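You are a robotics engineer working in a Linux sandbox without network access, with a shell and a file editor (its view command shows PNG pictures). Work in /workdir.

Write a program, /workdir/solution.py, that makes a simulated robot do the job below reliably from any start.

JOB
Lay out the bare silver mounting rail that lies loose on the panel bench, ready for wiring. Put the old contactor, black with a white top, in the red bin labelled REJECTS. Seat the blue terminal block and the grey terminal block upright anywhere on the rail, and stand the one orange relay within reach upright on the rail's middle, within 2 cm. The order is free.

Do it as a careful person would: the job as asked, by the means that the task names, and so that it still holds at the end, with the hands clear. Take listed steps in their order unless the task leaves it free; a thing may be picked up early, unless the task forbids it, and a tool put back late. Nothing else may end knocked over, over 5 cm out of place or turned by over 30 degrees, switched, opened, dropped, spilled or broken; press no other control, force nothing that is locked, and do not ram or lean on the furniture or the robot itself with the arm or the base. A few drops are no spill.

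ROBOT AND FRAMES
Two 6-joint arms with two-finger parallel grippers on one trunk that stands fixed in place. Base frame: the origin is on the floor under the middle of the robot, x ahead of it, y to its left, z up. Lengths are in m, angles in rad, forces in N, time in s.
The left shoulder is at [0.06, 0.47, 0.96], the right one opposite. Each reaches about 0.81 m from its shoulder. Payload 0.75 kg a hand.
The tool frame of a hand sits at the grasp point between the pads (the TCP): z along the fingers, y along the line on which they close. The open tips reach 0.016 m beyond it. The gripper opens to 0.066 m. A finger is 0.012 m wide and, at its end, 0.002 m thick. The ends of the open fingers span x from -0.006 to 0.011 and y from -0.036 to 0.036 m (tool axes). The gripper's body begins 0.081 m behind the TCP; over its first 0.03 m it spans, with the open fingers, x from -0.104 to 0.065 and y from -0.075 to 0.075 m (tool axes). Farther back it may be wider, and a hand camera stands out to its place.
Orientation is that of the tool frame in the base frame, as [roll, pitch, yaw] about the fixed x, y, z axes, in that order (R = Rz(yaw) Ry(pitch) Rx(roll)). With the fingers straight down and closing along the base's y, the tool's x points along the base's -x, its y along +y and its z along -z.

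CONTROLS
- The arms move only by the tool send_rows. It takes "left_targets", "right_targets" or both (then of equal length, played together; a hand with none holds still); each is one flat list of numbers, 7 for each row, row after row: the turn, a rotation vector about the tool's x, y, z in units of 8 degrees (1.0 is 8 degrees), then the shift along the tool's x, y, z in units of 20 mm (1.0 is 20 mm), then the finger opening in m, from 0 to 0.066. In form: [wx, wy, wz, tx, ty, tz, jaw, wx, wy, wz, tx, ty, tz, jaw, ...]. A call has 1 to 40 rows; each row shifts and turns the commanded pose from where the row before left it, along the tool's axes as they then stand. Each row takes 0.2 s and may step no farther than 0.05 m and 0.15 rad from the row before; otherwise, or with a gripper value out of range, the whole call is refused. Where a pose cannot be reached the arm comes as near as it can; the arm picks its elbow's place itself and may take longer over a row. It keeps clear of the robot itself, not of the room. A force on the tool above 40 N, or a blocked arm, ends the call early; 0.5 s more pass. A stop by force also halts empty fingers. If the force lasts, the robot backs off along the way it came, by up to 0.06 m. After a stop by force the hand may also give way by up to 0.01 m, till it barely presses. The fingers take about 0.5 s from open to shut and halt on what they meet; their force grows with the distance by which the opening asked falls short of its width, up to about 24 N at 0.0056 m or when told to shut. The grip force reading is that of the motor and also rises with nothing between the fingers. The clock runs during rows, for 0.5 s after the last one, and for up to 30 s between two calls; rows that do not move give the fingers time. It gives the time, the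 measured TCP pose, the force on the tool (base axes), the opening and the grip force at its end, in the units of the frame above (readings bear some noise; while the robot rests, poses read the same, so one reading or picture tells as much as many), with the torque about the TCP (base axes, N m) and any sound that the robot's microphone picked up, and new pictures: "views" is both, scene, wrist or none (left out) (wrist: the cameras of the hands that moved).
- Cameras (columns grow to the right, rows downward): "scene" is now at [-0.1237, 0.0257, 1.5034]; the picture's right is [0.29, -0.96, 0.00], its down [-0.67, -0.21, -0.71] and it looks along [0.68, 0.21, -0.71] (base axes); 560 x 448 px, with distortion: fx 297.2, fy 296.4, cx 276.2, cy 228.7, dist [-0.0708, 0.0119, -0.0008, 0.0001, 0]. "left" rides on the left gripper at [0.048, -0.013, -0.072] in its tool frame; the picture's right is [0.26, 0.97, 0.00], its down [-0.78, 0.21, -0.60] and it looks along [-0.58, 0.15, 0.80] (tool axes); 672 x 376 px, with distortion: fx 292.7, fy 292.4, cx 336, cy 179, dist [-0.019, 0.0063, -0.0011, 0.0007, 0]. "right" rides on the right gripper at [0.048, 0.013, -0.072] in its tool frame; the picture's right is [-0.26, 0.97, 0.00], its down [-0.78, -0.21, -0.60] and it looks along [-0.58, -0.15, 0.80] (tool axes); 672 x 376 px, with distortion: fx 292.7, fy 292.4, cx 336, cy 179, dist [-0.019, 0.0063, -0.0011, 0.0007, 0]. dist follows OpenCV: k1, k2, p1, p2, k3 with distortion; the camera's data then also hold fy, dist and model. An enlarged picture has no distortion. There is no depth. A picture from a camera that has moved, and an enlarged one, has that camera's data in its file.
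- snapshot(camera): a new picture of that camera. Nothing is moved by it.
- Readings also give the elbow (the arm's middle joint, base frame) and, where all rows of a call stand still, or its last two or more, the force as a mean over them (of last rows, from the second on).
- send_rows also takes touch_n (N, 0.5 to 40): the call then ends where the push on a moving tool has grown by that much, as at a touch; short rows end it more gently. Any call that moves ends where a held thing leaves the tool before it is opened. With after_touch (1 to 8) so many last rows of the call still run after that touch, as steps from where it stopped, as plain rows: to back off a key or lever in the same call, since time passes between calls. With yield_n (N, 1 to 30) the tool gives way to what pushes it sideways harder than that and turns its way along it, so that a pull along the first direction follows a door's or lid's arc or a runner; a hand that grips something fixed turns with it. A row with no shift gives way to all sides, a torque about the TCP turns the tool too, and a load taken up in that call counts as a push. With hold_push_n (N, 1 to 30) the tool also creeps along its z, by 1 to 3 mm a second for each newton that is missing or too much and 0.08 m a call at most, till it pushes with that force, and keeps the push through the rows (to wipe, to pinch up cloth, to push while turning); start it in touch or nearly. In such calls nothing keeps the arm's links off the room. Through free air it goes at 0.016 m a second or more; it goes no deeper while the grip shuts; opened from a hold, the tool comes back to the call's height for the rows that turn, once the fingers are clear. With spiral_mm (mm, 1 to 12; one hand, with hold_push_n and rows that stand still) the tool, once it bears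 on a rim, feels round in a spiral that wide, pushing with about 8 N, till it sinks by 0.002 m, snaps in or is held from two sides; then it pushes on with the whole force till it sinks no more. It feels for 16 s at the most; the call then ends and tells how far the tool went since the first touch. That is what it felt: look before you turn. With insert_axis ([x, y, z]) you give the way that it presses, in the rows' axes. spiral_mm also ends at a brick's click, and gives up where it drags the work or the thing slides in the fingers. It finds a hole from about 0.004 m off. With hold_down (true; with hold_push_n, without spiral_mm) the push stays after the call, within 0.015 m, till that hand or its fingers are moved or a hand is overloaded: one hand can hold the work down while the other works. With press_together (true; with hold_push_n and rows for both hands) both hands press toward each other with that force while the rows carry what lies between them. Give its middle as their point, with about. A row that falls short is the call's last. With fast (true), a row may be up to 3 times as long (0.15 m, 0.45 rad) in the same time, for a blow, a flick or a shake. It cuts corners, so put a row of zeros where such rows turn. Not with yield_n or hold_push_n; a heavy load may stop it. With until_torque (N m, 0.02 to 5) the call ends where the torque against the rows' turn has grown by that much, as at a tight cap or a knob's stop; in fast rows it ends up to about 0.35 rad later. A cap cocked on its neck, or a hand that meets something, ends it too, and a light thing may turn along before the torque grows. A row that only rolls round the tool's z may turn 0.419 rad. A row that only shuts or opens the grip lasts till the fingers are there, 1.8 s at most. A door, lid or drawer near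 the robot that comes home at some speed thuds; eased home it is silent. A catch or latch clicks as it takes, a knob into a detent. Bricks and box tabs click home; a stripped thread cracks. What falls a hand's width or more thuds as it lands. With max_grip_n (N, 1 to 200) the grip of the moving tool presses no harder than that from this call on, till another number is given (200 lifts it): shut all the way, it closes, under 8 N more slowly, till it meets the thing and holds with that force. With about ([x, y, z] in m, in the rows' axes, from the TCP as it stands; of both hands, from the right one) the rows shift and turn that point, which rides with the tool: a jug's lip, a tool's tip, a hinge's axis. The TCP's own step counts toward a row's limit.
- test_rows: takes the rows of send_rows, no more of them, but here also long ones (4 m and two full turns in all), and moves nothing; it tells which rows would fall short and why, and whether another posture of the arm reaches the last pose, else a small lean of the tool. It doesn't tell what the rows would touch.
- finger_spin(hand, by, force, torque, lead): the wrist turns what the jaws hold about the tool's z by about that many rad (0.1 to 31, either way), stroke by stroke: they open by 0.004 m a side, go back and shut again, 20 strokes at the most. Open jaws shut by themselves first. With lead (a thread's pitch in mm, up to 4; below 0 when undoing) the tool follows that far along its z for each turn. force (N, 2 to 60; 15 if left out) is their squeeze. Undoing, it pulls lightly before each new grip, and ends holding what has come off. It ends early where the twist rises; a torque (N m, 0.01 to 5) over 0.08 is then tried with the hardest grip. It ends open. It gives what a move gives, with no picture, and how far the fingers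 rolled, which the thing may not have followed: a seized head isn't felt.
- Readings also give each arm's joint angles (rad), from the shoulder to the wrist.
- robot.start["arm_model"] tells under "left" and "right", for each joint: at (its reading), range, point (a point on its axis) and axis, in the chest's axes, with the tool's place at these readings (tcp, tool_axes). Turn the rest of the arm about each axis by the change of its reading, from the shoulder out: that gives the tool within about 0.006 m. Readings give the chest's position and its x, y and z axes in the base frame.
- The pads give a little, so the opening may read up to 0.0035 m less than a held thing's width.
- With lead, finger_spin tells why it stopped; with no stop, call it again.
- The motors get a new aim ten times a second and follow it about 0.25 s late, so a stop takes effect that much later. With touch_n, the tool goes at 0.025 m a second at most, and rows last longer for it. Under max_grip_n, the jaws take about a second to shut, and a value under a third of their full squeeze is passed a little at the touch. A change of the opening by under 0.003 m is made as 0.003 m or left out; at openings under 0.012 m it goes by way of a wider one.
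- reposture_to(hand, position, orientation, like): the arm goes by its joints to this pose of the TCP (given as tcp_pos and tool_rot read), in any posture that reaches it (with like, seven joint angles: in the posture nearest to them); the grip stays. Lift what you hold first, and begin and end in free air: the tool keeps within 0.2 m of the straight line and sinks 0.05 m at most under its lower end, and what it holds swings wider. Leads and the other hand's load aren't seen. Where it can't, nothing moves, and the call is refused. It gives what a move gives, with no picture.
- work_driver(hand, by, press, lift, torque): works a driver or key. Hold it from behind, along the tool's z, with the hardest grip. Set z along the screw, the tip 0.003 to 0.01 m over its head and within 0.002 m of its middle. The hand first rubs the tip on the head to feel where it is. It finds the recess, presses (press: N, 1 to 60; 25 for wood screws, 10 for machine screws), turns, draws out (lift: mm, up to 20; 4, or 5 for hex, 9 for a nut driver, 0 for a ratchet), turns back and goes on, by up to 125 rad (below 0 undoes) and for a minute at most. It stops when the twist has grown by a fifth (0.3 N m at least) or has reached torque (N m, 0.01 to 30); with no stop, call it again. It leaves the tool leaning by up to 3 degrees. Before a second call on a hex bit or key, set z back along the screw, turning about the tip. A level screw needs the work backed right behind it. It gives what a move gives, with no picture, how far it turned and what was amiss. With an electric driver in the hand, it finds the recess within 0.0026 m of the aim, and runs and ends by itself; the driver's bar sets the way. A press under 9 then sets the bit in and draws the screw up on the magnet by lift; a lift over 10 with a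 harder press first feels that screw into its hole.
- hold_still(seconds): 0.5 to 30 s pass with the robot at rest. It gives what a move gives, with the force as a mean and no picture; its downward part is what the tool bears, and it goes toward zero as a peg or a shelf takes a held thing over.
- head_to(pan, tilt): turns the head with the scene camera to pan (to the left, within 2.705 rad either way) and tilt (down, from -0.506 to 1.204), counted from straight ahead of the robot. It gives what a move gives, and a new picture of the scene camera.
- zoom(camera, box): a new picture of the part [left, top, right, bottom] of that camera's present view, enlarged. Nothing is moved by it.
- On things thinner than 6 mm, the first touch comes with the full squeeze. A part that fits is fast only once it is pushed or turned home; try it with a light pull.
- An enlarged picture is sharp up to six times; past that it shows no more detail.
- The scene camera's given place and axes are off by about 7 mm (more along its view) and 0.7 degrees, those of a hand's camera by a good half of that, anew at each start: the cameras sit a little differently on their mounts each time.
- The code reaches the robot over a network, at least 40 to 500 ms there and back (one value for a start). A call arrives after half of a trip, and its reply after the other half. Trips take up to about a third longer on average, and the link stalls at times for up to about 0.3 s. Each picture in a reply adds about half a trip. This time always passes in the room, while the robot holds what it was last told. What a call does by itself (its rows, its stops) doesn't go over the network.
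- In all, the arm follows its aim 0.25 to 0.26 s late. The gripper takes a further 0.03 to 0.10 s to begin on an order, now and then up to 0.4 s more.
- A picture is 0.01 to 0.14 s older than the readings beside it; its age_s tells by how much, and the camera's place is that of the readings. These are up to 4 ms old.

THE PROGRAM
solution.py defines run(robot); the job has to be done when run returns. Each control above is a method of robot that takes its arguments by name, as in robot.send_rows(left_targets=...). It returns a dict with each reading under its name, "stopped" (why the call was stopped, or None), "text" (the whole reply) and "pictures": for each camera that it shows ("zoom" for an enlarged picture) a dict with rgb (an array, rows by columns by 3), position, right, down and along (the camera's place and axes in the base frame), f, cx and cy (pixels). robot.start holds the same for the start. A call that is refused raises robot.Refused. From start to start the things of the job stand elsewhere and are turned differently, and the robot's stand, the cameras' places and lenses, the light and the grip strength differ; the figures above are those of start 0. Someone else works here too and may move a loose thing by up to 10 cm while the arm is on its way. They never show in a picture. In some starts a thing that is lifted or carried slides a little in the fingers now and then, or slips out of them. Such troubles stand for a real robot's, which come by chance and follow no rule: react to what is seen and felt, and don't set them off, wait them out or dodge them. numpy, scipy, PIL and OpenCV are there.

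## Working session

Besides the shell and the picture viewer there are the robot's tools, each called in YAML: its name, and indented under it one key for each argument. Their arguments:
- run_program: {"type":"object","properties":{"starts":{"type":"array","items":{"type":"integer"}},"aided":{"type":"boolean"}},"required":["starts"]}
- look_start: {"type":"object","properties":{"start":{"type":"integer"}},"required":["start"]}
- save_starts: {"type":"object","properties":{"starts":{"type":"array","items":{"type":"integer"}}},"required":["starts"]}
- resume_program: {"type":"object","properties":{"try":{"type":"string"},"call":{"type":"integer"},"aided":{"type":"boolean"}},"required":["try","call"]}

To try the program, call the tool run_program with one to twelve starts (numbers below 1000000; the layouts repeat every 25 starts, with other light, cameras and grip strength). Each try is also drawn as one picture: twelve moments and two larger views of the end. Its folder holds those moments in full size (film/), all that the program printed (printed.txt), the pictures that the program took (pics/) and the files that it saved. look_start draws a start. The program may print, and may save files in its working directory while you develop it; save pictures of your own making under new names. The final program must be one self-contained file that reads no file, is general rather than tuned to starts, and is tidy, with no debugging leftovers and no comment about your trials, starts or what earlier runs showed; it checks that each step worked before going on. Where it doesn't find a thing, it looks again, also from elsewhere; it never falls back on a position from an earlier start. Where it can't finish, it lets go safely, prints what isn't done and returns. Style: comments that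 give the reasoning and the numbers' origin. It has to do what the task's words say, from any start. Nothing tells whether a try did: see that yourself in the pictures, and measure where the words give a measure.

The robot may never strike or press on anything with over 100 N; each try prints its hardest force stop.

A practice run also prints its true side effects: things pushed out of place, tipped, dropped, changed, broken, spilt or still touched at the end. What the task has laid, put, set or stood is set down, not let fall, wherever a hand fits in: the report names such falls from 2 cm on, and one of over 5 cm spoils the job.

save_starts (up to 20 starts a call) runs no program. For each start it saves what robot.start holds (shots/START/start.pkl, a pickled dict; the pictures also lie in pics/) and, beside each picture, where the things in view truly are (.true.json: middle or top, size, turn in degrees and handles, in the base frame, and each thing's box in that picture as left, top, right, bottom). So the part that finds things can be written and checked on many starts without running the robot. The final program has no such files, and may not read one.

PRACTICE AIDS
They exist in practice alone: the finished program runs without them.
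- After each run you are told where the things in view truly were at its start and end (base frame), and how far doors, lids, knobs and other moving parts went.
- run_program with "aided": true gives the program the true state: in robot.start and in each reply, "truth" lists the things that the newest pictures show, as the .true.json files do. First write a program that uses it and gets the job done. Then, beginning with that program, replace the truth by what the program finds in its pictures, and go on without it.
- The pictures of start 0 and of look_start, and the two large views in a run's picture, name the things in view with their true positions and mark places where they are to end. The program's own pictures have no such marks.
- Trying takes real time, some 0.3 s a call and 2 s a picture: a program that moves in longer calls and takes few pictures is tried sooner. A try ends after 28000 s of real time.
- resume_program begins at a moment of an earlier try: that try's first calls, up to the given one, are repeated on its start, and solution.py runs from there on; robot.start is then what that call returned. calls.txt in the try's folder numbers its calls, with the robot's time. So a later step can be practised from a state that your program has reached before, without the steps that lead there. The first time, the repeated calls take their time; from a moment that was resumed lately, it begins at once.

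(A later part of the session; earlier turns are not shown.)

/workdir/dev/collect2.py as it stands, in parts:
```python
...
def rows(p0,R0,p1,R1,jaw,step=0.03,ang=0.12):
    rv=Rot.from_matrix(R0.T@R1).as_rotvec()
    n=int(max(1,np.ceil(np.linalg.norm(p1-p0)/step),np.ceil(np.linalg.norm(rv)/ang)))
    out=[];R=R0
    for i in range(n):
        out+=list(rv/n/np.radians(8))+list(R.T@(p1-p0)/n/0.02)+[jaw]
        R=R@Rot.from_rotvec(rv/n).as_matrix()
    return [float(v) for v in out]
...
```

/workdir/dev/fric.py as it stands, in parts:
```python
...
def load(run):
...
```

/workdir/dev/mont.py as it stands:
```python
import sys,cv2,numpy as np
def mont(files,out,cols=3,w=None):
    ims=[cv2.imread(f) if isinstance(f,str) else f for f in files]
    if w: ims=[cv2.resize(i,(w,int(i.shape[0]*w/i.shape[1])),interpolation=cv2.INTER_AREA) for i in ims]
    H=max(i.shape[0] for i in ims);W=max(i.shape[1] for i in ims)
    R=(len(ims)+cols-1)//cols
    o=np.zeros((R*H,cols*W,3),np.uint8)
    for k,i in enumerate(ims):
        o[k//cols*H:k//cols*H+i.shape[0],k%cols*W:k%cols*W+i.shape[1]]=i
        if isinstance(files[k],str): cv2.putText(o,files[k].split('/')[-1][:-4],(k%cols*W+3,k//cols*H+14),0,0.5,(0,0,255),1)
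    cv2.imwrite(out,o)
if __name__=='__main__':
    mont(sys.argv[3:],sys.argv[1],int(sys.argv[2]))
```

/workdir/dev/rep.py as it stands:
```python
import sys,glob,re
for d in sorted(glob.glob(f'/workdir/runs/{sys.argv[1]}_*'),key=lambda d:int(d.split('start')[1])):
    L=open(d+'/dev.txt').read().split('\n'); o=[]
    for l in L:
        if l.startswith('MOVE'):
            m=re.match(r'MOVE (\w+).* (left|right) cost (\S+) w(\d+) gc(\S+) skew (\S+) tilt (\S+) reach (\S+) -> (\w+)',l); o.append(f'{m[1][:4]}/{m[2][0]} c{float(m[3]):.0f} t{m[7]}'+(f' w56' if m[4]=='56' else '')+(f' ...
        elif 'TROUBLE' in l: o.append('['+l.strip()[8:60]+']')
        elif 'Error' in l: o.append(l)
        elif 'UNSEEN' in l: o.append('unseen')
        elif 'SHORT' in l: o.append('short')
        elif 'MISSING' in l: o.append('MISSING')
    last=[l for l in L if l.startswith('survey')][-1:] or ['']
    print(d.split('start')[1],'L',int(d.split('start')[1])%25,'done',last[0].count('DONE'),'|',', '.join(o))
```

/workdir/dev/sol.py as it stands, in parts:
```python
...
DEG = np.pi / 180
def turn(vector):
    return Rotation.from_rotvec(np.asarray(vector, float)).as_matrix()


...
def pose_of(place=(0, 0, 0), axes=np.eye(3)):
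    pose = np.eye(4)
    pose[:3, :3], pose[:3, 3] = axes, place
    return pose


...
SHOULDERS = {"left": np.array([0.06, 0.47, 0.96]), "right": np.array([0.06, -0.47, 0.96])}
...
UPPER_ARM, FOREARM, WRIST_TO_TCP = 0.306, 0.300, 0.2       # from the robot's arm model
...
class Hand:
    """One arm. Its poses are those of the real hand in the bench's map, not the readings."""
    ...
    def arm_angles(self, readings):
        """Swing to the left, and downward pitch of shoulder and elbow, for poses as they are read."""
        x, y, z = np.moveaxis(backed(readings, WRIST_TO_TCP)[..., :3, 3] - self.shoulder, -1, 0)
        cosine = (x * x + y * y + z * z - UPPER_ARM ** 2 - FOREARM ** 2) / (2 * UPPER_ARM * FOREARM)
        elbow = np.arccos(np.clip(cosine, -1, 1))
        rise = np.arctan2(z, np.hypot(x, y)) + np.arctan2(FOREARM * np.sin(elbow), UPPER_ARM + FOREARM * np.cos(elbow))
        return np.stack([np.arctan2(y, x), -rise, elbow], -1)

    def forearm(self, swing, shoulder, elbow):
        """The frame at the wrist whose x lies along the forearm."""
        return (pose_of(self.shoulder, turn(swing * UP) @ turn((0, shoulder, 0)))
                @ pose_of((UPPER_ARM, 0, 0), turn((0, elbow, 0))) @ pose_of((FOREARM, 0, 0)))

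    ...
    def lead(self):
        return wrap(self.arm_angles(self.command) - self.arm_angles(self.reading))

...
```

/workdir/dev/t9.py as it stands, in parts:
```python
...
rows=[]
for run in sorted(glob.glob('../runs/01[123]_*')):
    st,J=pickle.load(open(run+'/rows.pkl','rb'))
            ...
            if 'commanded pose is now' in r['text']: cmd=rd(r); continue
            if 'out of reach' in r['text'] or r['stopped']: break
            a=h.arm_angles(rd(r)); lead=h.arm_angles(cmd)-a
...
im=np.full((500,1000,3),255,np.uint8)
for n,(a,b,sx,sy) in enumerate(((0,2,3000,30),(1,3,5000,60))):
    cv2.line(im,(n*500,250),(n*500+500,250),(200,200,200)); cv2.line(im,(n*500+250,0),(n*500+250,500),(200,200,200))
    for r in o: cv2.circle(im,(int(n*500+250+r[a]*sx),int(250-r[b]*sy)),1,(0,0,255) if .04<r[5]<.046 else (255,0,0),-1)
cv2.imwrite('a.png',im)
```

run_program:
  starts: [111,119,115,120]

```text
start 111: the program ran to its end; ended at 881 s after 211 calls; force stops 0; side effects: none; picture: runs/015_start111/film.png
truly, at the start (base frame, m): contactor middle [0.399, -0.082, 0.9], turned 9.0 degrees; rejects bin top [0.636, 0.279, 0.863], turned -34.0 degrees; terminal block middle [0.356, -0.002, 0.882], turned -138.0 degrees; mounting rail middle [0.339, 0.05, 0.864], turned 51.0 degrees; terminal block middle [0.608, -0.03, 0.882], turned 173.0 degrees; relay middle [0.583, -0.218, 0.887], turned 115.0 degrees
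truly, at the end (base frame, m): contactor middle [0.626, 0.261, 0.903], turned 41.0 degrees; terminal block middle [0.294, -0.002, 0.889], turned -40.0 degrees; mounting rail middle [0.34, 0.05, 0.864], turned 51.0 degrees; terminal block middle [0.38, 0.096, 0.889], turned -39.0 degrees; relay middle [0.34, 0.049, 0.895], turned 141.0 degrees
truly, parts that move: top panel bench drawer slides from 0 (shut) to 540 (open) mm: 0 at the start, 0 to 0 on the way, 0 at the end; marker printer print button slides from 0 (shut) to 4 (open) mm: -0 at the start, -0 to -0 on the way, -0 at the end; marker printer power switch turns from 0 (shut) to 50 (open) degrees: -0 at the start, -0 to -0 on the way, -0 at the end; second panel bench drawer slides from 0 (shut) to 540 (open) mm: 0 at the start, 0 to 0 on the way, 0 at the end
Looking again, as the grey block is not where it was.
Done: the contactor is in the bin, and the relay and both blocks stand on the rail.

start 119: the program ran to its end; ended at 1959 s after 406 calls; force stops 5, the hardest at 40 N; side effects: block tipped; block was dropped, not set down; picture: runs/015_start119/film.png
truly, at the start (base frame, m): contactor middle [0.523, -0.081, 0.9], turned -69.0 degrees; terminal block middle [0.357, -0.019, 0.882], turned -132.0 degrees; mounting rail middle [0.482, -0.01, 0.864], turned 36.0 degrees; terminal block middle [0.574, -0.01, 0.882], turned -163.0 degrees; relay middle [0.536, -0.202, 0.887], turned 178.0 degrees
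truly, at the end (base frame, m): contactor middle [0.656, 0.166, 0.903], turned -2.0 degrees; terminal block middle [0.357, -0.019, 0.882], turned -132.0 degrees; mounting rail middle [0.515, -0.045, 0.864], turned 58.0 degrees; terminal block middle [0.528, -0.299, 0.868], turned -25.0 degrees; relay middle [0.516, -0.041, 0.895], turned 153.0 degrees; top panel bench drawer middle [0.649, -0.096, 0.69], slid to 0.0 (shut 0.0, open 0.54); picking bin middle [0.667, 0.183, 0.895], turned -1.0 degrees; cable gland middle [0.833, 0.013, 0.878], turned -135.0 degrees
truly, parts that move: top panel bench drawer slides from 0 (shut) to 540 (open) mm: 0 at the start, 0 to 0 on the way, 0 at the end; marker printer print button slides from 0 (shut) to 4 (open) mm: -0 at the start, -0 to -0 on the way, -0 at the end; second panel bench drawer slides from 0 (shut) to 540 (open) mm: 0 at the start, 0 to 0 on the way, 0 at the end; marker printer power switch turns from 0 (shut) to 50 (open) degrees: -0 at the start, -0 to -0 on the way, -0 at the end
Trying again, as the left arm was stopped.
Trying again, as the left arm was stopped.
Trying again, as the left arm was stopped.
Trying again, as the left arm was stopped.
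Trying again, as the left arm was stopped.
Trying again, as the grey block has slid too far in the fingers.
Trying again, as the grey block does not go down.
Trying again, as the grey block does not go down.
Looking again, as the grey block is not where it was.
Looking again, as the grey block is not where it was.
Looking again, as the grey block is not where it was.
Looking again, as the grey block is not where it was.
Looking again, as the grey block is not where it was.
Looking again, as the grey block is not where it was.
Looking again, as the grey block is not where it was.
Looking again, as the grey block is not where it was.
Looking again, as the grey block is not where it was.
Trying again, as the grey block has slid too far in the fingers.
Trying again, as the right arm fell short.
Trying again, as the right arm fell short.
Trying again, as the right arm fell short.
Trying again, as the right arm fell short.
Looking again, as the right arm fell short.
Going on, though the right arm fell short.
Going on, though the right arm fell short.
Going on, though the right arm fell short.
Going on, though the right arm fell short.
Going on, though the right arm fell short.
Giving up, as the right arm fell short.
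Not done: the grey block is not on the rail.
Not done: the blue block is not on the rail.

start 115: the program ran to its end; ended at 1576 s after 354 calls; force stops 7, the hardest at 40 N; side effects: none; picture: runs/015_start115/film.png
truly, at the start (base frame, m): contactor middle [0.608, -0.075, 0.9], turned -107.0 degrees; terminal block middle [0.44, 0.147, 0.882], turned 116.0 degrees; mounting rail middle [0.453, 0.018, 0.864], turned 155.0 degrees; terminal block middle [0.641, 0.12, 0.882], turned 88.0 degrees; relay middle [0.553, -0.139, 0.887], turned -53.0 degrees
truly, at the end (base frame, m): contactor middle [0.758, 0.384, 0.903], turned 162.0 degrees; terminal block middle [0.521, -0.01, 0.889], turned -115.0 degrees; mounting rail middle [0.453, 0.019, 0.864], turned 155.0 degrees; terminal block middle [0.391, 0.048, 0.889], turned 66.0 degrees; relay middle [0.458, 0.015, 0.895], turned -25.0 degrees
truly, parts that move: top panel bench drawer slides from 0 (shut) to 540 (open) mm: 0 at the start, 0 to 0 on the way, 0 at the end; marker printer print button slides from 0 (shut) to 4 (open) mm: -0 at the start, -0 to -0 on the way, -0 at the end; second panel bench drawer slides from 0 (shut) to 540 (open) mm: 0 at the start, 0 to 0 on the way, 0 at the end; marker printer power switch turns from 0 (shut) to 50 (open) degrees: -0 at the start, -0 to -0 on the way, -0 at the end
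Looking again, as the relay is not where it was.
Trying again, as the left arm was stopped.
Trying again, as the left arm was stopped.
Trying again, as the left arm was stopped.
Trying again, as the left arm was stopped.
Trying again, as the left arm was stopped.
Trying again, as the left arm was stopped.
Trying again, as the left arm was stopped.
Done: the contactor is in the bin, and the relay and both blocks stand on the rail.

start 120: the program ran to its end; ended at 888 s after 215 calls; force stops 7, the hardest at 40 N; side effects: new contactor was dropped, not set down; contactor was let fall 8 cm into its place; picture: runs/015_start120/film.png
truly, at the start (base frame, m): contactor middle [0.612, -0.177, 0.9], turned 147.0 degrees; terminal block middle [0.594, 0.082, 0.882], turned -32.0 degrees; mounting rail middle [0.511, -0.024, 0.864], turned -134.0 degrees; terminal block middle [0.637, 0.005, 0.882], turned -12.0 degrees; relay middle [0.535, -0.322, 0.887], turned -114.0 degrees
truly, at the end (base frame, m): contactor middle [0.682, 0.165, 0.885], turned -174.0 degrees; terminal block middle [0.563, 0.027, 0.889], turned -42.0 degrees; mounting rail middle [0.511, -0.024, 0.864], turned -134.0 degrees; terminal block middle [0.463, -0.076, 0.889], turned -45.0 degrees; relay middle [0.512, -0.022, 0.895], turned -44.0 degrees
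truly, parts that move: top panel bench drawer slides from 0 (shut) to 540 (open) mm: 0 at the start, 0 to 0 on the way, 0 at the end; marker printer print button slides from 0 (shut) to 4 (open) mm: -0 at the start, -0 to -0 on the way, -0 at the end; marker printer power switch turns from 0 (shut) to 50 (open) degrees: -0 at the start, -0 to -0 on the way, -0 at the end; second panel bench drawer slides from 0 (shut) to 540 (open) mm: 0 at the start, 0 to 0 on the way, 0 at the end
Looking again, as the contactor slipped out.
Trying again, as the left arm was stopped.
Trying again, as the left arm was stopped.
Trying again, as the left arm was stopped.
Trying again, as the left arm was stopped.
Trying again, as the left arm was stopped.
Looking again, as the left arm was stopped.
Trying again, as the left arm was stopped.
Done: the contactor is in the bin, and the relay and both blocks stand on the rail.
```

```bash
cd /workdir/dev; python3 rep.py 015 | sed 's/the left arm was stopped/STOP/g; s/the grey block is not where it was/gone/g'; cat > t12.py <<'E'
from util import *
for run in sorted(glob.glob(f'../runs/{sys.argv[1]}_*')):
  st,J=pickle.load(open(run+'/rows.pkl','rb'))
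  for side in SHOULDERS:
    h=Hand.__new__(Hand); h.shoulder=SHOULDERS[side]
    rd=lambda r:pose_of(r[side+'_tcp_pos'],Rotation.from_euler('xyz',r[side+'_tool_rot']).as_matrix())
    cmd=rd(st); prev=st
    for i,(k,r) in enumerate(J):
        if k.get('hand')==side: cmd=pose_of(k['position'],Rotation.from_euler('xyz',k['orientation']).as_matrix()); prev=r
        if side+'_targets' not in k: continue
        C=[cmd]
        for row in np.reshape(k[side+'_targets'],(-1,7)): C.append(C[-1]@pose_of(row[3:6]*.02,turn(row[:3]*8*DEG)))
        if r['stopped']:
            n=int(r['stopped'].split()[3]); a=h.arm_angles(rd(r)); A=((h.arm_angles(np.array(C))-a)*1e3).round().astype(int)[max(n-6,0):n+1]
            print(run[-3:],side[0],i,f"row {n} w{r[side+'_width']*1e3:.0f} el {a[2]:.2f} z{rd(r)[2,3]:.2f} sh",A[:,1],'el',A[:,2])
        cmd=C[-1]; prev=r
E
python3 t12.py 015
```

```text
111 L 11 done 4 | cont/l c6 t-37, rela/r c10 t22, grey/r c20 t45 s15, grey/l c4 t30, [take) gone], grey/l c6 t-30, blue/r c8 t30
115 L 15 done 4 | cont/r c54 t-52>spot, [take) the relay is not where it was], cont/r c57 t-52>spot, cont/l c30 t-53, [set) STOP], [set) STOP], cont/l c28 t-53, cont/l c28 t-53, [set) STOP], rela/r c3 t30, grey/l c15 t45 w56, blue/l c26 t30>spot, blue/r c7 t37
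119 L 19 done 2 | cont/l c13 t-52, [set) STOP], cont/l c12 t45, rela/r c4 t37, grey/r c18 t-38, [set) the grey block has slid too far in the fingers], [set) the grey block does not go down], [set) the grey block does not go down], grey/r c26 t45 s30, [take) gone], grey/r c28 t45 s30, [take) gone], grey/r c32 t-37, [take) gone], grey/r c33 t45 s30, [take) gone], grey/r c35 t-38, [take) gone], grey/r c35 t45 s30, [take) gone], grey/r c38 t-38, [take) gone], grey/r c38 t45 s30, [take) gone], grey/r c42 t45 s30, [take) gone], grey/r c41 t-38, [set) the grey block has slid too far in the fingers], [set) the right arm fell short], [set) the right arm fell short]
120 L 20 done 4 | cont/r c29 t37>spot, cont/l c12 t-45, cont/l c14 t45, [set) STOP], rela/r c4 t30, blue/l c9 t38, grey/l c43 t-45
115 l 80 row 38 w42 el 0.37 z1.03 sh [-17 -29 -40 -49 -56 -62 -67] el [-88 -65 -45 -29 -15  -4   4]
115 l 88 row 29 w42 el 0.36 z1.03 sh [-31 -42 -51 -59 -65 -70 -74] el [-59 -38 -22  -8   4  13  20]
115 l 165 row 6 w42 el 0.28 z1.04 sh [-19 -33 -47 -61 -63 -65 -72] el [ -4 -12 -17 -17 -17 -23 -30]
115 l 167 row 9 w42 el 0.28 z1.02 sh [ -60  -60  -68  -85 -104 -113 -113] el [-20 -21 -24 -26 -26 -26 -26]
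115 l 169 row 12 w42 el 0.26 z1.01 sh [ -58  -65  -79  -94 -101  -87  -73] el [-20 -20 -20 -20 -20 -12  -4]
115 l 171 row 10 w42 el 0.25 z1.00 sh [-60 -66 -79 -92 -98 -84 -70] el [-13 -13 -13 -13 -13  -5   3]
115 l 173 row 7 w42 el 0.25 z0.99 sh [ -22  -36  -50  -64  -76  -98 -131] el [-6 -6 -6 -6 -3 -3 -2]
119 l 23 row 31 w42 el 0.64 z0.94 sh [ -73  -84  -87  -93 -100 -103  -89] el [ -7 -15 -15 -15 -15 -15  -7]
119 l 28 row 7 w42 el 0.27 z1.03 sh [-53 -59 -65 -76 -82 -68 -57] el [-13 -15 -15 -15 -15 -15 -15]
119 l 30 row 7 w42 el 0.31 z1.00 sh [-30 -44 -53 -59 -72 -78 -64] el [-31 -25 -25 -25 -25 -25 -25]
119 l 32 row 8 w42 el 0.32 z0.98 sh [ -41  -54  -55  -72 -105 -127 -138] el [  5   7 -12 -22 -21 -21 -21]
119 l 34 row 17 w42 el 0.31 z0.96 sh [ -70  -70  -77  -90 -103 -110 -110] el [-11 -11 -11 -11 -11 -11 -11]
120 l 51 row 10 w0 el 1.08 z0.97 sh [  4   0  -9 -22 -34 -42 -46] el [ -5  -6  -6  -7  -9 -11 -12]
120 l 77 row 23 w41 el 0.51 z1.03 sh [-63 -68 -70 -75 -77 -63 -49] el [-14 -14 -14 -14 -14 -14 -14]
120 l 79 row 6 w41 el 0.53 z1.01 sh [-18 -32 -46 -60 -63 -63 -63] el [-19 -24 -24 -24 -24 -37 -64]
120 l 82 row 19 w41 el 0.36 z1.04 sh [-48 -48 -48 -62 -76 -82 -89] el [-44 -14   1   1   1   1   1]
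120 l 84 row 19 w41 el 0.32 z1.04 sh [-16 -30 -44 -58 -60 -62 -66] el [ -9  -9  -9  -9  -9 -18 -35]
120 l 86 row 28 w41 el 0.30 z1.05 sh [-61 -61 -61 -61 -62 -74 -95] el [-21 -21 -21 -21 -21 -21 -21]
120 l 88 row 5 w41 el 0.32 z1.03 sh [-18 -32 -46 -60 -72 -73] el [-23 -23 -23 -23 -23 -23]
120 l 184 row 7 w15 el 0.31 z0.91 sh [-28 -42 -56 -60 -63 -68 -73] el [8 3 3 3 3 3 3]
```

```bash
cd /workdir/dev; python3 - <<'E'
s=open('t9.py').read()
s=s.replace("01[123]_*","015_*").replace("            if side+'_targets' not in k: continue","            if k.get('hand')==side: cmd=pose_of(k['position'],Rotation.from_euler('xyz',k['orientation']).as_matrix())\n            if side+'_targets' not in k or 'views' in k: continue")
s=s.replace("if 'out of reach' in r['text'] or r['stopped']: break","if 'out of reach' in r['text'] or r['stopped']: continue")
s=s.replace("(0,0,255) if .04<r[5]<.046 else (255,0,0)","(0,0,255) if .04<r[5]<.046 else (0,160,0) if r[4]<.6 else (255,0,0)").replace("(1,3,5000,60)","(1,3,5000,50)").replace("(0,2,3000,30)","(0,2,2500,20)")
s=s.replace("cv2.imwrite","for n,sx in ((0,2500),(1,5000)):\n  for v in np.arange(-.1,.1,.01): cv2.line(im,(int(n*500+250+v*sx),245),(int(n*500+250+v*sx),255),(0,0,0)) if abs(v*sx)<250 else 0\ncv2.imwrite")
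open('t9.py','w').write(s)
E
OMP_NUM_THREADS=1 python3 t9.py | cut -c1-75
```

```text
015_start111 l 75  | k  -136 b-2.92 sd1.10 | k  -122 b-0.37 sd1.31 | k   -9
015_start111 r 71  | k  -143 b-3.12 sd1.01 | k   -67 b-0.20 sd1.66 | k   -9
015_start115 l 134  | k  -142 b-2.92 sd1.07 | k  -125 b-0.39 sd1.28 | k  -1
015_start115 r 103  | k   -72 b-2.65 sd2.23 | k   -74 b-0.52 sd1.66 | k   -
015_start119 l 57  | k  -128 b-2.64 sd1.33 | k   -59 b-0.53 sd1.38 | k   -9
015_start119 r 215  | k  -163 b-3.08 sd1.53 | k   -42 b-0.99 sd1.89 | k  -1
015_start120 l 89  | k  -138 b-2.99 sd1.22 | k   -86 b-0.50 sd1.63 | k  -11
015_start120 r 47  | k  -122 b-1.78 sd1.40 | k   -96 b-1.25 sd1.39 | k  -10
```

```bash
cd /workdir/dev; grep -n "" ../runs/015_start119/dev.txt | sed -n '/MOVE grey/,$p' | grep -v "    go" | cut -c1-200 | head -42; grep -h "^survey" ../runs/015_start119/dev.txt | tail -n 1 | cut -c1-220; grep -h "REFUSED" ../runs/015*/dev.txt | sort | uniq -c | head
```

```text
99:MOVE grey block right cost 18.4 w16 gc4 skew 0 tilt -38 reach 0.565 -> rail [433.3 -37. ]
101:  look31 grey block far  dp [-9.5 -1.  -7.5] dr [-0.5  0.7  2.5] bin1.00/138 blue1.00/28 rail1.00/185 grey0.68/78 rela0.95/56 fing0.98/103
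103:  look32 grey block   dp [-7.2 -5.6  1.2] dr [-1.  -0.5  0.3] bin0.04/92 rail0.78/130 grey0.79/78 rela0.66/77 fing1.00/103
108:  look33 grey block   dp [-1.4 -1.9  4. ] dr [-0.3  0.1  0.6] bin0.10/96 rail0.68/100 grey0.81/84 rela0.20/107 fing1.00/103
110:  look34 grey block   dp [-0.2  0.2 -1.5] dr [-0.1 -0.3  0.3] bin0.69/90 rail0.58/72 grey0.87/101 rela0.22/99 fing1.00/103
111:  fingers 0 -> 14.8
113: SET cost 9.6 rail [425.6 -40.5]
115:  look35 rail far  dp [18.2 11.9 16.8] dr [ 3.1 -0.8 -2.7] bin1.00/150 blue1.00/66 rail0.98/118 cont0.83/29 rela0.93/131 fing0.93/61 held0.76/79 dgrip [ 5.   0.3 -2.9] [-1.4 20.2  0.3] low 57.2 le
116: TROUBLE(set) the grey block has slid too far in the fingers
118: SET cost 12.3 rail [433.3 -37. ]
120:  look36 rail far  dp [ 5.2 -2.5  1.2] dr [-0.2 -0.2 -1.4] bin0.98/119 blue0.94/62 rail0.96/152 cont0.78/35 rela0.91/122 fing0.93/58 held0.81/84 dgrip [-0.5  0.3 -0.8] [-0.1 -1.6  0.3] low 38.6 le
122:  look37 rail   dp [ 1.9 -0.6 -0.3] dr [-0.4 -0.3 -0.4] bin1.00/79 blue1.00/75 rail0.78/170 rela0.92/155 fing0.94/59 held0.82/84 dgrip [-0.5  0.   0.1] [-0.1 -0.7  0.2] low 21.7 lean 1.5
123:  look38 rail   dp [-0.1 -0.1 -0.5] dr [-0.1  0.1  0. ] bin1.00/79 blue0.99/72 rail0.85/172 rela0.92/155 fing0.92/58 held0.83/85 dgrip [-0.3  0.  -0.3] [ 0.1 -0.7  0.1] low 21.2 lean 1.8
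125:  look39 rail   dp [-0.  -0.3 -0.6] dr [0.  0.1 0. ] bin1.00/74 blue0.97/67 rail0.84/154 rela0.93/186 fing0.99/62 held0.88/81 dgrip [-0.  -0.2  1.5] [-0.3  0.7 -0.2] low 18.7 lean 0.6
127:  look40 rail   dp [ 1.  -0.4  0.3] dr [ 0.1 -0.1  0.1] bin1.00/77 blue0.96/83 rail0.82/159 rela0.92/158 fing0.90/58 held0.85/82 dgrip [-0.7  0.3 -1.1] [-0.  -1.9  0.2] low 18.9 lean 3.0
129:  look41 rail   dp [-0.8  0.4 -0.1] dr [-0.  -0.1  0.1] bin1.00/78 blue0.98/93 rail0.89/160 rela0.90/162 fing0.90/59 held0.79/83 dgrip [-1.2  0.5 -0.2] [-0.6 -2.3  0.1] low 19.2 lean 3.5
130: TROUBLE(set) the grey block does not go down
132: SET cost 7.0 rail [427.6 -40.4]
134:  look42 rail far  dp [-3.9  2.3 -1.5] dr [0.4 0.3 0.8] bin1.00/105 blue0.98/42 rail1.00/142 rela0.87/149 fing0.92/53 held0.91/94 dgrip [-0.3 -0.2 -0. ] [ 0.4 -0.6 -0.2] low 38.9 lean 0.8
136:  look43 rail   dp [ 1.  -0.9 -0.3] dr [ 0.   0.1 -0.3] bin0.97/80 blue0.96/49 rail0.80/150 rela0.88/179 fing0.96/53 held0.84/92 dgrip [-1.2 -0.2  1.6] [-0.1 -3.2 -0. ] low 25.2 lean 3.4
138:  look44 rail   dp [-0.6  0.2 -0.3] dr [0.1 0.1 0. ] bin1.00/76 blue0.99/43 rail0.83/154 rela0.86/174 fing0.97/54 held0.82/90 dgrip [-0.7 -0.1  0.8] [-0.1 -0.  -0.2] low 20.5 lean 1.2
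140:  look45 rail   dp [ 0.3 -0.4 -0.4] dr [ 0.2  0.1 -0.1] bin1.00/82 blue1.00/42 rail0.82/152 rela0.92/167 fing0.96/52 held0.87/87 dgrip [-0.7  0.7 -1.6] [-0.8  1.5 -0.1] low 19.9 lean 1.1
142:  look46 rail   dp [ 0.3 -0.3 -0.1] dr [-0.  -0.2 -0.5] bin1.00/90 blue1.00/54 rail0.92/147 rela0.91/158 fing1.00/53 held0.81/86 dgrip [-1.   0.2  0.2] [-0.6 -0.8 -0. ] low 20.0 lean 1.5
143: TROUBLE(set) the grey block does not go down
145: SET cost inf None [582.3  10.4]
147:  look47 None far  dp [-11.4  -8.5 -22.9] dr [-1.   1.9  2.2] bin1.00/118 rail0.99/128 fing0.98/57 held0.87/86 dgrip [-0.2 -0.2  0.5] [ 0.4 -0.3 -0.2] low 56.5 lean 87.4
149:  look48 None   dp [ 1.9 -0.7 -0.3] dr [-0.1  0.7  0.1] bin1.00/181 rail0.98/55 cont0.00/28 rela0.93/67 fing0.98/56 held0.85/84 dgrip [-0.4 -0.1  0.1] [ 0.1 -0.9 -0.2] low 36.5 lean 89.0
151:  look49 None   dp [ 0.4 -1.1 -1.1] dr [ 0.1  0.5 -0.2] bin1.00/152 rail0.98/65 rela0.95/75 fing0.98/56 held0.85/84 dgrip [ 0. -0. -0.] [ 0.1  0.1 -0.1] low 10.3 lean 89.1
153:  look50 None   dp [ 0.5 -1.  -1.1] dr [ 0.2  0.2 -0.1] bin1.00/155 rail0.98/57 rela0.97/72 fing0.98/56 held0.84/83 dgrip [ 0.1 -0.   0.1] [ 0.   0.2 -0. ] low 6.2 lean 91.1
155:  look51 None   dp [-0.2  0.1 -0.7] dr [0.2 0.1 0.1] bin1.00/151 rail0.98/60 rela0.94/72 fing0.98/56 held0.85/86 dgrip [ 0.3  0.  -0.3] [0.1 0.6 0.1] low 5.7 lean 91.3
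156:  fingers 39 -> 38.6
159:survey52 bin 1.00 671,196,-0 y0 l0 | blue 1.00 366,-7,-0 y49 l0 | rail 1.00 486,15,-0 y37 l0 | cont 0.82 658,181,3 y90 l0 DONE | rela 0.92 481,14,7 y-51 l0 DONE | grey 0.85 575,13,-0 y85 l90  1s
160:MOVE grey block right cost 25.6 w16 gc10 skew 30 tilt 45 reach 0.528 -> rail [424.6 -32.2]
162:  look53 grey block far FAIL dp [ 3.2  9.6 15.9] dr [-0.4 -1.6 -1.4] bin0.64/107 rail0.03/70 cont0.51/38 rela0.25/71 grey0.36/76 fing0.90/109
163: TROUBLE(take) the grey block is not where it was
166:survey54 bin 1.00 671,196,-0 y0 l0 | blue 1.00 366,-7,-0 y48 l0 | rail 1.00 487,15,-0 y37 l0 | cont 0.86 658,181,3 y90 l0 DONE | rela 0.92 481,14,7 y-51 l0 DONE | grey 0.92 574,12,-0 y89 l90  1s
167:MOVE grey block right cost 28.1 w16 gc12 skew 30 tilt 45 reach 0.525 -> rail [424.8 -32.1]
169:  look55 grey block far  dp [-1.3  1.9  1.7] dr [ 1.1 -3.5 -0.3] bin0.41/85 rail0.55/69 cont0.58/44 rela0.21/119 grey0.56/58 fing0.93/109
171:  look56 grey block  FAIL dp [-4.3  0.5  6.3] dr [-0.7  0.4  0.4] bin0.45/67 rail0.56/87 cont0.51/44 rela0.21/94 grey0.46/80 fing0.97/109
172: TROUBLE(take) the grey block is not where it was
175:survey57 bin 1.00 671,196,-0 y0 l0 | blue 1.00 366,-7,-0 y49 l0 | rail 1.00 487,15,-0 y38 l0 | cont 0.86 659,182,3 y88 l0 DONE | rela 0.92 481,14,7 y-51 l0 DONE | grey 0.92 574,12,-0 y114 l90  1s
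176:MOVE grey block right cost 32.4 w16 gc4 skew 0 tilt -37 reach 0.580 -> rail [431.  -27.3]
survey71 bin 1.00 671,196,-0 y0 l0 | blue 1.00 366,-7,-0 y49 l0 | rail 1.00 487,15,-0 y37 l0 | cont 0.87 659,182,3 y88 l0 DONE | rela 0.92 481,14,7 y-51 l0 DONE | grey 0.92 574,13,-0 y98 l90  2s
```

```bash
cd /workdir/dev; cp a.png b.png; grep -E "^survey|MOVE" ../runs/015_start119/dev.txt | head -9 | cut -c1-210; sed -n '99,130p' ../runs/015_start119/dev.txt | grep "    go" | cut -c1-120;  python3 - <<'E'
from mont import mont
r='../runs/015_start119/'
mont([r+f for f in ('v031_look.jpg','v034_look.jpg','v041_look.jpg','v052_survey.jpg','v053_look.jpg','v055_look.jpg')],'a.png',cols=3,w=560)
E
```

```text
survey1 bin 1.00 671,196,-0 y0 l0 | blue 0.95 366,-7,-0 y49 l0 | cont 0.93 530,-66,-0 y111 l0 | rela 0.96 544,-185,-0 y-5 l0 | rail 1.00 490,4,0 y37 l0 | grey 1.00 580,5,-0 y18 l0  7s
MOVE contactor left cost 13.0 w41 gc1 skew 0 tilt -52 reach 0.568 -> bin [671.  195.7]
survey10 bin 1.00 671,196,-0 y0 l0 | blue 1.00 366,-7,-0 y49 l0 | rela 0.96 544,-185,0 y-5 l0 | rail 0.90 489,5,0 y38 l0 | grey 0.82 582,11,-0 y24 l90 | cont 0.67 508,-32,0 y122 l0  11s
MOVE contactor left cost 12.0 w41 gc1 skew 0 tilt 45 reach 0.551 -> bin [655.1 195.6]
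survey20 bin 1.00 671,196,-0 y0 l0 | blue 1.00 366,-7,-0 y49 l0 | rela 1.00 544,-185,0 y-4 l0 | rail 1.00 489,5,-0 y37 l0 | grey 0.80 582,11,-0 y49 l90 | cont 0.86 659,182,3 y88 l0 DONE  1s
MOVE relay right cost 4.0 w35 gc0 skew 0 tilt 37 reach 0.511 -> rail [488.9   5.4]
survey30 bin 1.00 671,196,-0 y0 l0 | blue 1.00 366,-7,-0 y49 l0 | rail 0.99 489,6,-0 y37 l0 | grey 0.83 582,10,-0 y66 l90 | cont 0.82 658,181,3 y90 l0 DONE | rela 0.92 484,2,7 y-51 l0 DONE  1s
MOVE grey block right cost 18.4 w16 gc4 skew 0 tilt -38 reach 0.565 -> rail [433.3 -37. ]
survey52 bin 1.00 671,196,-0 y0 l0 | blue 1.00 366,-7,-0 y49 l0 | rail 1.00 486,15,-0 y37 l0 | cont 0.82 658,181,3 y90 l0 DONE | rela 0.92 481,14,7 y-51 l0 DONE | grey 0.85 575,13,-0 y85 l90  1s
    go 810mm miss [ 0.1 -1.9  4.9] 0.5deg d558 legs 24 F9 t=601 lead [ 1 -5 -8] sh [-40  -4] 
    go 51mm miss [ 1.1 -1.9 -0.3] 0.3deg d554 legs 2 F8 t=605 lead [  5  -1 -12] sh [-40  -1] 
    go 23mm miss [-3.3  1.4 -4.8] 0.7deg d568 legs 10 F8 t=621 lead [ -2  -8 -13] sh [-40  -8] 
    go 6mm miss [-2.5  4.4 -3. ] 0.4deg d567 legs 2 F9 t=624 lead [ -3 -26  -5] sh [-49  -8] 
    go 6mm miss [-0.5  0.9 -5.2] 0.3deg d564 legs 2 F16 t=627 lead [ -4 -21 -18] sh [-52  -8] 
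    go 5mm miss [ 0.2 -1.3 -4.3] 0.6deg d565 legs 1 F14 t=629 lead [ -1 -46 -19] sh [-57  -8] 
    go 31mm miss [-0.5 -0.5  2.1] 0.2deg d580 legs 12 F6 t=647 lead [ -1  -6 -15] sh [-57  -6] 
    go 29mm miss [0.3 0.8 2.8] 0.3deg d580 legs 1 F19 t=653 lead [  5 -56 -10] sh [-56  -6] 
    go 113mm miss [ 1.1 -1.3  7.9] 1.0deg d584 legs 22 F8 t=684 lead [  2 -12   4] sh [-56   0] 
    go 84mm miss [ -5.3   0.7 -12.9] 1.5deg d598 legs 12 F10 t=704 lead [ -2   6 -45] sh [-56   6] 
    go 111mm miss [4.1 2.  1. ] 1.7deg d574 legs 18 F8 t=734 lead [  0 -14   7] sh [-56   6] 
    go 52mm miss [ 0.1 -1.2 -9.3] 1.2deg d559 legs 6 F7 t=745 lead [  1 -13  10] sh [-56 -13] 
    go 3mm miss [-0.5 -1.6  0.9] 0.3deg d557 legs 2 F10 t=752 lead [  4 -18   2] sh [-50 -13] 
    go 15mm miss [ 0.3  2.2 14. ] 1.3deg d555 legs 1 F17 t=756 lead [1 8 1] sh [-50 -13] 
    go 18mm miss [ 2.6  2.1 18. ] 2.0deg d555 legs 1 F22 t=760 lead [ 9 13  5] sh [-50 -13] 
```

View /workdir/dev/a.png

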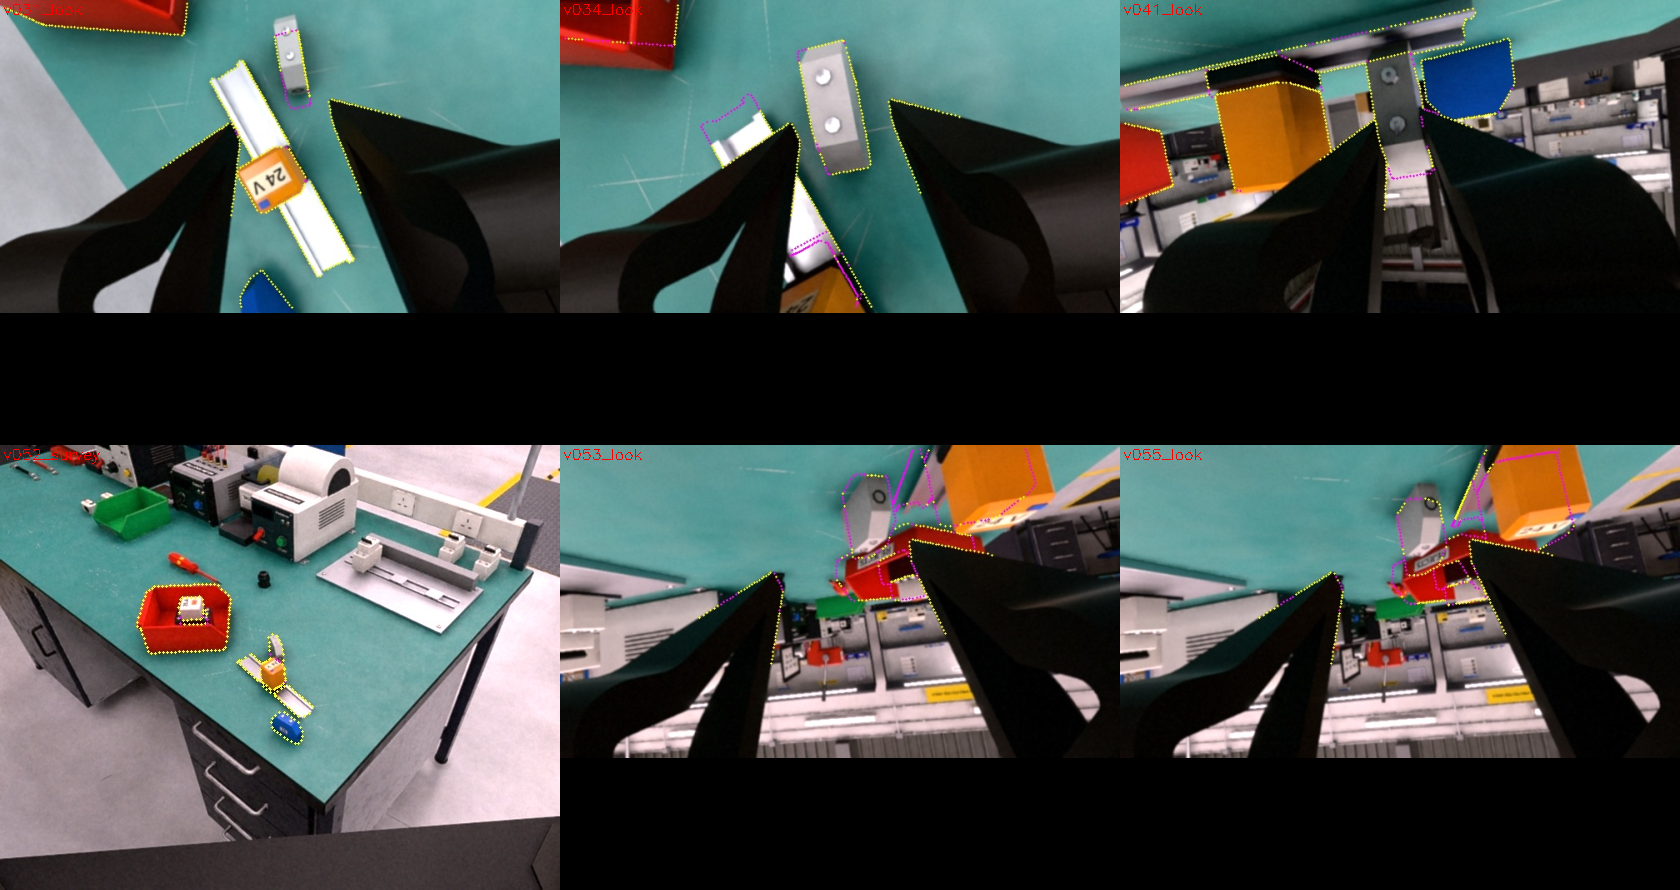

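View /workdir/dev/b.png

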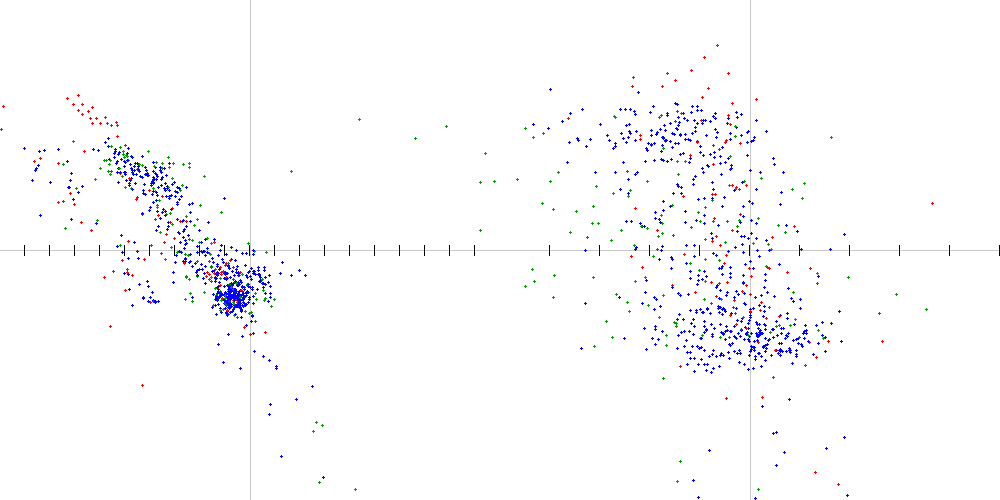

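```bash
cd /workdir/dev; cat > t13.py <<'E'
from util import *
for run,side in (('015_start111','left'),('015_start115','right')):
    st,J=pickle.load(open(f'../runs/{run}/rows.pkl','rb'))
    h=Hand.__new__(Hand); h.shoulder=SHOULDERS[side]
    rd=lambda r:pose_of(r[side+'_tcp_pos'],Rotation.from_euler('xyz',r[side+'_tool_rot']).as_matrix())
    cmd=rd(st); o=[]
    for i,(k,r) in enumerate(J):
        if k.get('hand')==side: cmd=pose_of(k['position'],Rotation.from_euler('xyz',k['orientation']).as_matrix()); o.append('ANCHOR')
        if side+'_targets' not in k: continue
        rows=np.reshape(k[side+'_targets'],(-1,7))
        for row in rows: cmd=cmd@pose_of(row[3:6]*.02,turn(row[:3]*8*DEG))
        if len(rows)==1: continue
        a=h.arm_angles(rd(r)); lead=h.arm_angles(cmd)-a
        W=h.forearm(*a)[:3,3]; E=W-h.forearm(*a)[:3,0]*FOREARM; ax=h.forearm(*a)[:3,1]; F=np.array(r[side+'_force'])
        ts,te=np.cross(W-h.shoulder,F)@ax,np.cross(W-E,F)@ax
        o.append(f"e{a[2]:.2f}:{lead[1]*1e3+ts/.14:.0f},{lead[2]*1e3:.0f}/{te:.1f}"+('*' if 'reach' in r['text'] else ''))
    print(run,' '.join(o[:62]))
st,J=pickle.load(open(f'../runs/015_start119/rows.pkl','rb'))
n=0
for i,(k,r) in enumerate(J):
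    if 'out of reach' in r['text'] or (n and n<4):
        n+=1
        if n<5: print(i,len(k.get('right_targets',[]))//7,r['right_tcp_pos'],r['right_joint angles'],r['text'].split('head pan')[1][-420:])
E
python3 t13.py; grep -n ANCHOR ../runs/015_start119/dev.txt | tail -n 12 | head -4
```

```text
015_start111 ANCHOR e1.32:-11,-2/-1.6 e1.18:-10,-14/1.9 e0.98:-19,-7/1.9 e0.83:-18,-18/0.1 e0.64:-25,-4/2.2 e0.92:-29,9/-1.8 e1.02:-27,10/-1.8 e1.00:-32,3/-1.2 e0.95:-23,5/-0.9 e0.92:-23,1/-1.5 e0.92:-31,2/-1.8 e0.89:-19,-12/3.6 e0.79:-21,-7/2.1 e1.00:-15,-8/3.2 e0.91:-27,-4/0.6 e1.03:-18,-1/-0.8 e1.12:-25,0/-0.9 e1.14:-25,-3/-1.1 e1.15:-19,-4/-1.7 e1.15:-20,-6/-1.3 e1.17:-14,-1/-0.9 e0.70:-19,0/-1.2 e0.73:-17,1/0.2 e1.00:-20,5/-2.0 e1.23:-7,-21/2.0 e0.98:-9,-11/1.5 e0.70:-18,-4/1.8 e0.74:-19,-8/1.9 e1.03:-29,6/-2.0 e0.83:-25,-6/-1.2 e0.85:-23,-6/-1.7 e0.82:-23,-6/-1.1 e0.77:-26,-0/-1.6 e0.76:-23,-1/-0.7 e0.79:-28,11/-1.6 e0.80:-22,0/-1.2 e0.81:-18,-16/1.8 e0.81:-21,-10/1.6 e0.36:-25,-2/0.6 e0.49:-29,4/0.1 e0.73:-14,2/-0.0 e0.98:-16,-1/0.9 e1.31:-4,-19/1.8 e1.21:-6,-13/2.2 e0.98:-20,-4/1.7 e0.75:-14,-5/-0.9 e0.48:-19,-4/1.9 e0.29:-32,3/-0.3 e0.53:-21,-10/-1.8 e0.77:-32,2/-2.3 e0.88:-28,1/-2.2 e0.85:-26,-1/-1.6 e0.81:-25,-6/-1.0 e0.80:-32,2/-0.1 e0.80:-34,11/-1.7 e0.82:-25,6/-1.6 e0.80:-19,-3/2.4 e0.84:-23,2/-1.6 e0.83:-22,-6/1.9 e0.82:-48,1/0.5 e0.81:-17,-10/2.8
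015_start115 ANCHOR e1.18:-7,-19/2.9 e0.88:-8,-15/2.9 e0.62:-10,-17/2.7 e0.41:-17,-17/2.0 e0.66:-25,-16/2.2 e0.91:-21,-3/-2.0 e0.92:-21,-7/-0.1 e0.92:-18,-13/0.1 e0.48:-17,-14/2.7 e0.66:-17,-17/0.8 e0.92:-14,-10/2.9 e1.32:-11,-17/2.4 e1.18:-13,-18/2.2 e0.91:-6,-25/2.8 e0.66:-11,-19/2.1 e0.42:-18,-13/1.8 e0.66:-22,-2/-2.1 e0.91:-23,-9/-2.4 e0.89:-29,-4/-0.0 e0.83:-31,-8/1.0 e0.77:-27,-13/0.8 e0.73:-25,-16/-0.4 e0.72:-23,-13/1.1 e0.71:-19,-15/2.8 e0.42:-18,-22/2.3 e0.28:-8,-25/1.6 e0.29:-38,-32/0.3 e0.39:-56,7/-0.4 e0.62:-58,14/-0.7 e0.68:-68,26/-1.3 e0.82:-57,2/-1.2 e0.82:-55,-4/3.5 e0.81:-56,-3/1.2 e0.81:-47,-10/2.1 e0.83:-83,18/-4.7 e0.84:-92,13/-4.5 e0.85:-60,-1/-1.7 e0.75:-53,-13/2.6 e0.36:-66,7/0.4 e0.33:-50,-19/-0.1 e0.52:-51,-12/-0.3 e0.83:-52,-14/-0.9 e1.01:-42,-13/-1.6 e1.22:8,-40/2.4 e1.08:-47,-21/-2.0 e1.39:-57,-12/-2.3 e1.20:-54,-29/2.3 e1.18:-60,-21/1.8 e1.17:-56,-23/2.8 e1.17:-57,-23/2.7 e1.16:-56,-24/2.8 e1.12:-60,-27/2.1 e1.13:-62,-4/-2.2 e1.14:-72,-9/-1.6 e1.12:-54,-22/3.2 e0.93:-59,-14/-1.4 e0.75:-42,-40/3.2 e0.74:-54,-16/-0.1 e0.65:-52,-12/-1.2 e0.66:-57,-21/-0.6 e0.68:-59,-1/0.3
336 40 [0.4367, -0.1268, 1.0781] [1.035, 1.141, 0.0, 0.532, -1.995, 2.189, -1.29] , tilt: [-0.068, 0.798]
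stops so far: 5, the hardest at 40 N
337 0 [0.4376, -0.1263, 1.0736] [1.033, 1.148, 0.0, 0.534, -1.99, 2.19, -1.286] , tilt: [-0.068, 0.798]
stops so far: 5, the hardest at 40 N
338 40 [0.451, -0.1095, 1.0619] [1.058, 1.096, 0.0, 0.688, -1.936, 2.075, -1.203] , tilt: [-0.068, 0.798]
stops so far: 5, the hardest at 40 N
339 40 [0.4728, -0.0835, 1.0625] [1.077, 0.986, 0.0, 0.908, -1.929, 1.852, -1.155] , tilt: [-0.068, 0.798]
stops so far: 5, the hardest at 40 N
26:    ANCHOR [ -1.    1.3 -13.1] stopped in row 17 (left hand): the force on the tool passed its limit at 40 N (the readings are from after the stop); the commanded pose is now the measured one
259:    ANCHOR [ 0.9  0.5 -4.5] 
263:    ANCHOR [ 1.1  1.  -5.3] 
265:    ANCHOR [ 1.1  1.3 -5.9] 
```

```bash
cd /workdir/dev; cat > t13.py <<'E'
from util import *
for run,side in (('015_start111','left'),('015_start115','right')):
    st,J=pickle.load(open(f'../runs/{run}/rows.pkl','rb'))
    h=Hand.__new__(Hand); h.shoulder=SHOULDERS[side]
    rd=lambda r:pose_of(r[side+'_tcp_pos'],Rotation.from_euler('xyz',r[side+'_tool_rot']).as_matrix())
    cmd=rd(st); o=[]; n=0; prev=st
    for i,(k,r) in enumerate(J):
        if k.get('hand')==side: cmd=pose_of(k['position'],Rotation.from_euler('xyz',k['orientation']).as_matrix())
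        if side+'_targets' not in k: continue
        rows=np.reshape(k[side+'_targets'],(-1,7)); C=[]
        for row in rows: cmd=cmd@pose_of(row[3:6]*.02,turn(row[:3]*8*DEG)); C.append(cmd)
        a=h.arm_angles(rd(r)); q=np.array(r[side+'_joint angles']); c=h.arm_angles(np.array(C))
        W=h.forearm(*a)[:3,3]; E=W-h.forearm(*a)[:3,0]*FOREARM; ax=h.forearm(*a)[:3,1]; F=np.array(r[side+'_force'])
        o.append([a[0]+q[0],a[1]-q[1],a[2]-q[3],c[-1,2]-a[2],c[-1,2]-q[3],np.cross(W-E,F)@ax,a[2]])
        if c[:,2].min()<.33 and side=='right' and n<4: n+=1; print(i,len(rows),f"dt{r['t']-prev['t']:.1f}",c[:,2].min().round(3),q,r['text'].split('head pan')[1][25:300], [l for l in r['text'].split('\n') if 'row' in l])
        prev=r
    o=np.array(o); print(o[:,:5].mean(0)*1e3,o[:,:5].std(0)*1e3,np.corrcoef(o[:,3],o[:,5])[0,1],np.corrcoef(o[:,4],o[:,5])[0,1])
st,J=pickle.load(open(f'../runs/015_start119/rows.pkl','rb'))
for i,(k,r) in enumerate(J):
    if 'out of reach' in r['text']: print(i,len(k['right_targets'])//7,r['right_tcp_pos'],r['right_joint angles'],[l[:330] for l in r['text'].split('\n') if 'reach' in l] if i<345 else '')
E
python3 t13.py
```

```text
[    0.2 -1375.6  -195.     -1.3  -196.3] [0.6 1.  1.7 8.2 8.2] -0.6380219864804154 -0.614814777811791
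37 40 dt8.8 0.251 [0.5 0.8 0.  0.5 0.6 1.7 1.8]  []
38 40 dt9.3 0.249 [ 0.8  0.8  0.   0.5 -0.2  2.1 -0.8]  []
39 40 dt8.8 0.263 [ 1.1  0.8  0.   0.6 -0.8  1.9 -1.5]  []
56 40 dt8.8 0.269 [ 0.8  0.7  0.   0.5 -0.3  2.1 -1.4]  []
[ 1288.  -1375.9  -194.6   -11.2  -205.8] [1004.5    1.2    2.1   14.4   14.2] -0.5512977162645201 -0.5796538697866603
336 40 [0.4367, -0.1268, 1.0781] [1.035, 1.141, 0.0, 0.532, -1.995, 2.189, -1.29] ['right hand out of reach, approached as far as the arm can: row 23 (row 23: joint 5 at its end (1 is at the shoulder); short by 0.006 m and 0.035 rad)']
347 40 [0.4302, -0.1332, 1.1108] [1.028, 1.15, 0.0, 0.386, -2.061, 2.19, -1.365] 
349 40 [0.4319, -0.131, 1.1021] [1.028, 1.168, 0.0, 0.391, -2.061, 2.189, -1.374] 
351 40 [0.4345, -0.1283, 1.089] [1.028, 1.185, 0.0, 0.408, -2.053, 2.19, -1.367] 
354 40 [0.4394, -0.1246, 1.0564] [1.026, 1.225, 0.0, 0.449, -2.019, 2.197, -1.325] 
357 10 [0.436, -0.12, 1.0552] [1.038, 1.222, 0.0, 0.466, -2.019, 2.194, -1.337] 
359 32 [0.4344, -0.117, 1.05] [1.044, 1.229, 0.0, 0.471, -2.018, 2.196, -1.346] 
361 16 [0.4281, -0.1093, 1.0509] [1.061, 1.229, 0.0, 0.48, -2.03, 2.192, -1.379] 
363 27 [0.427, -0.1056, 1.0365] [1.068, 1.227, 0.0, 0.548, -2.021, 2.196, -1.37] 
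366 4 [0.4196, -0.0974, 1.0392] [1.091, 1.213, 0.0, 0.571, -2.018, 2.19, -1.386] 
381 40 [0.4191, -0.0859, 1.0529] [0.85, 0.349, 0.0, 2.145, -3.056, 1.29, 0.103] 
```

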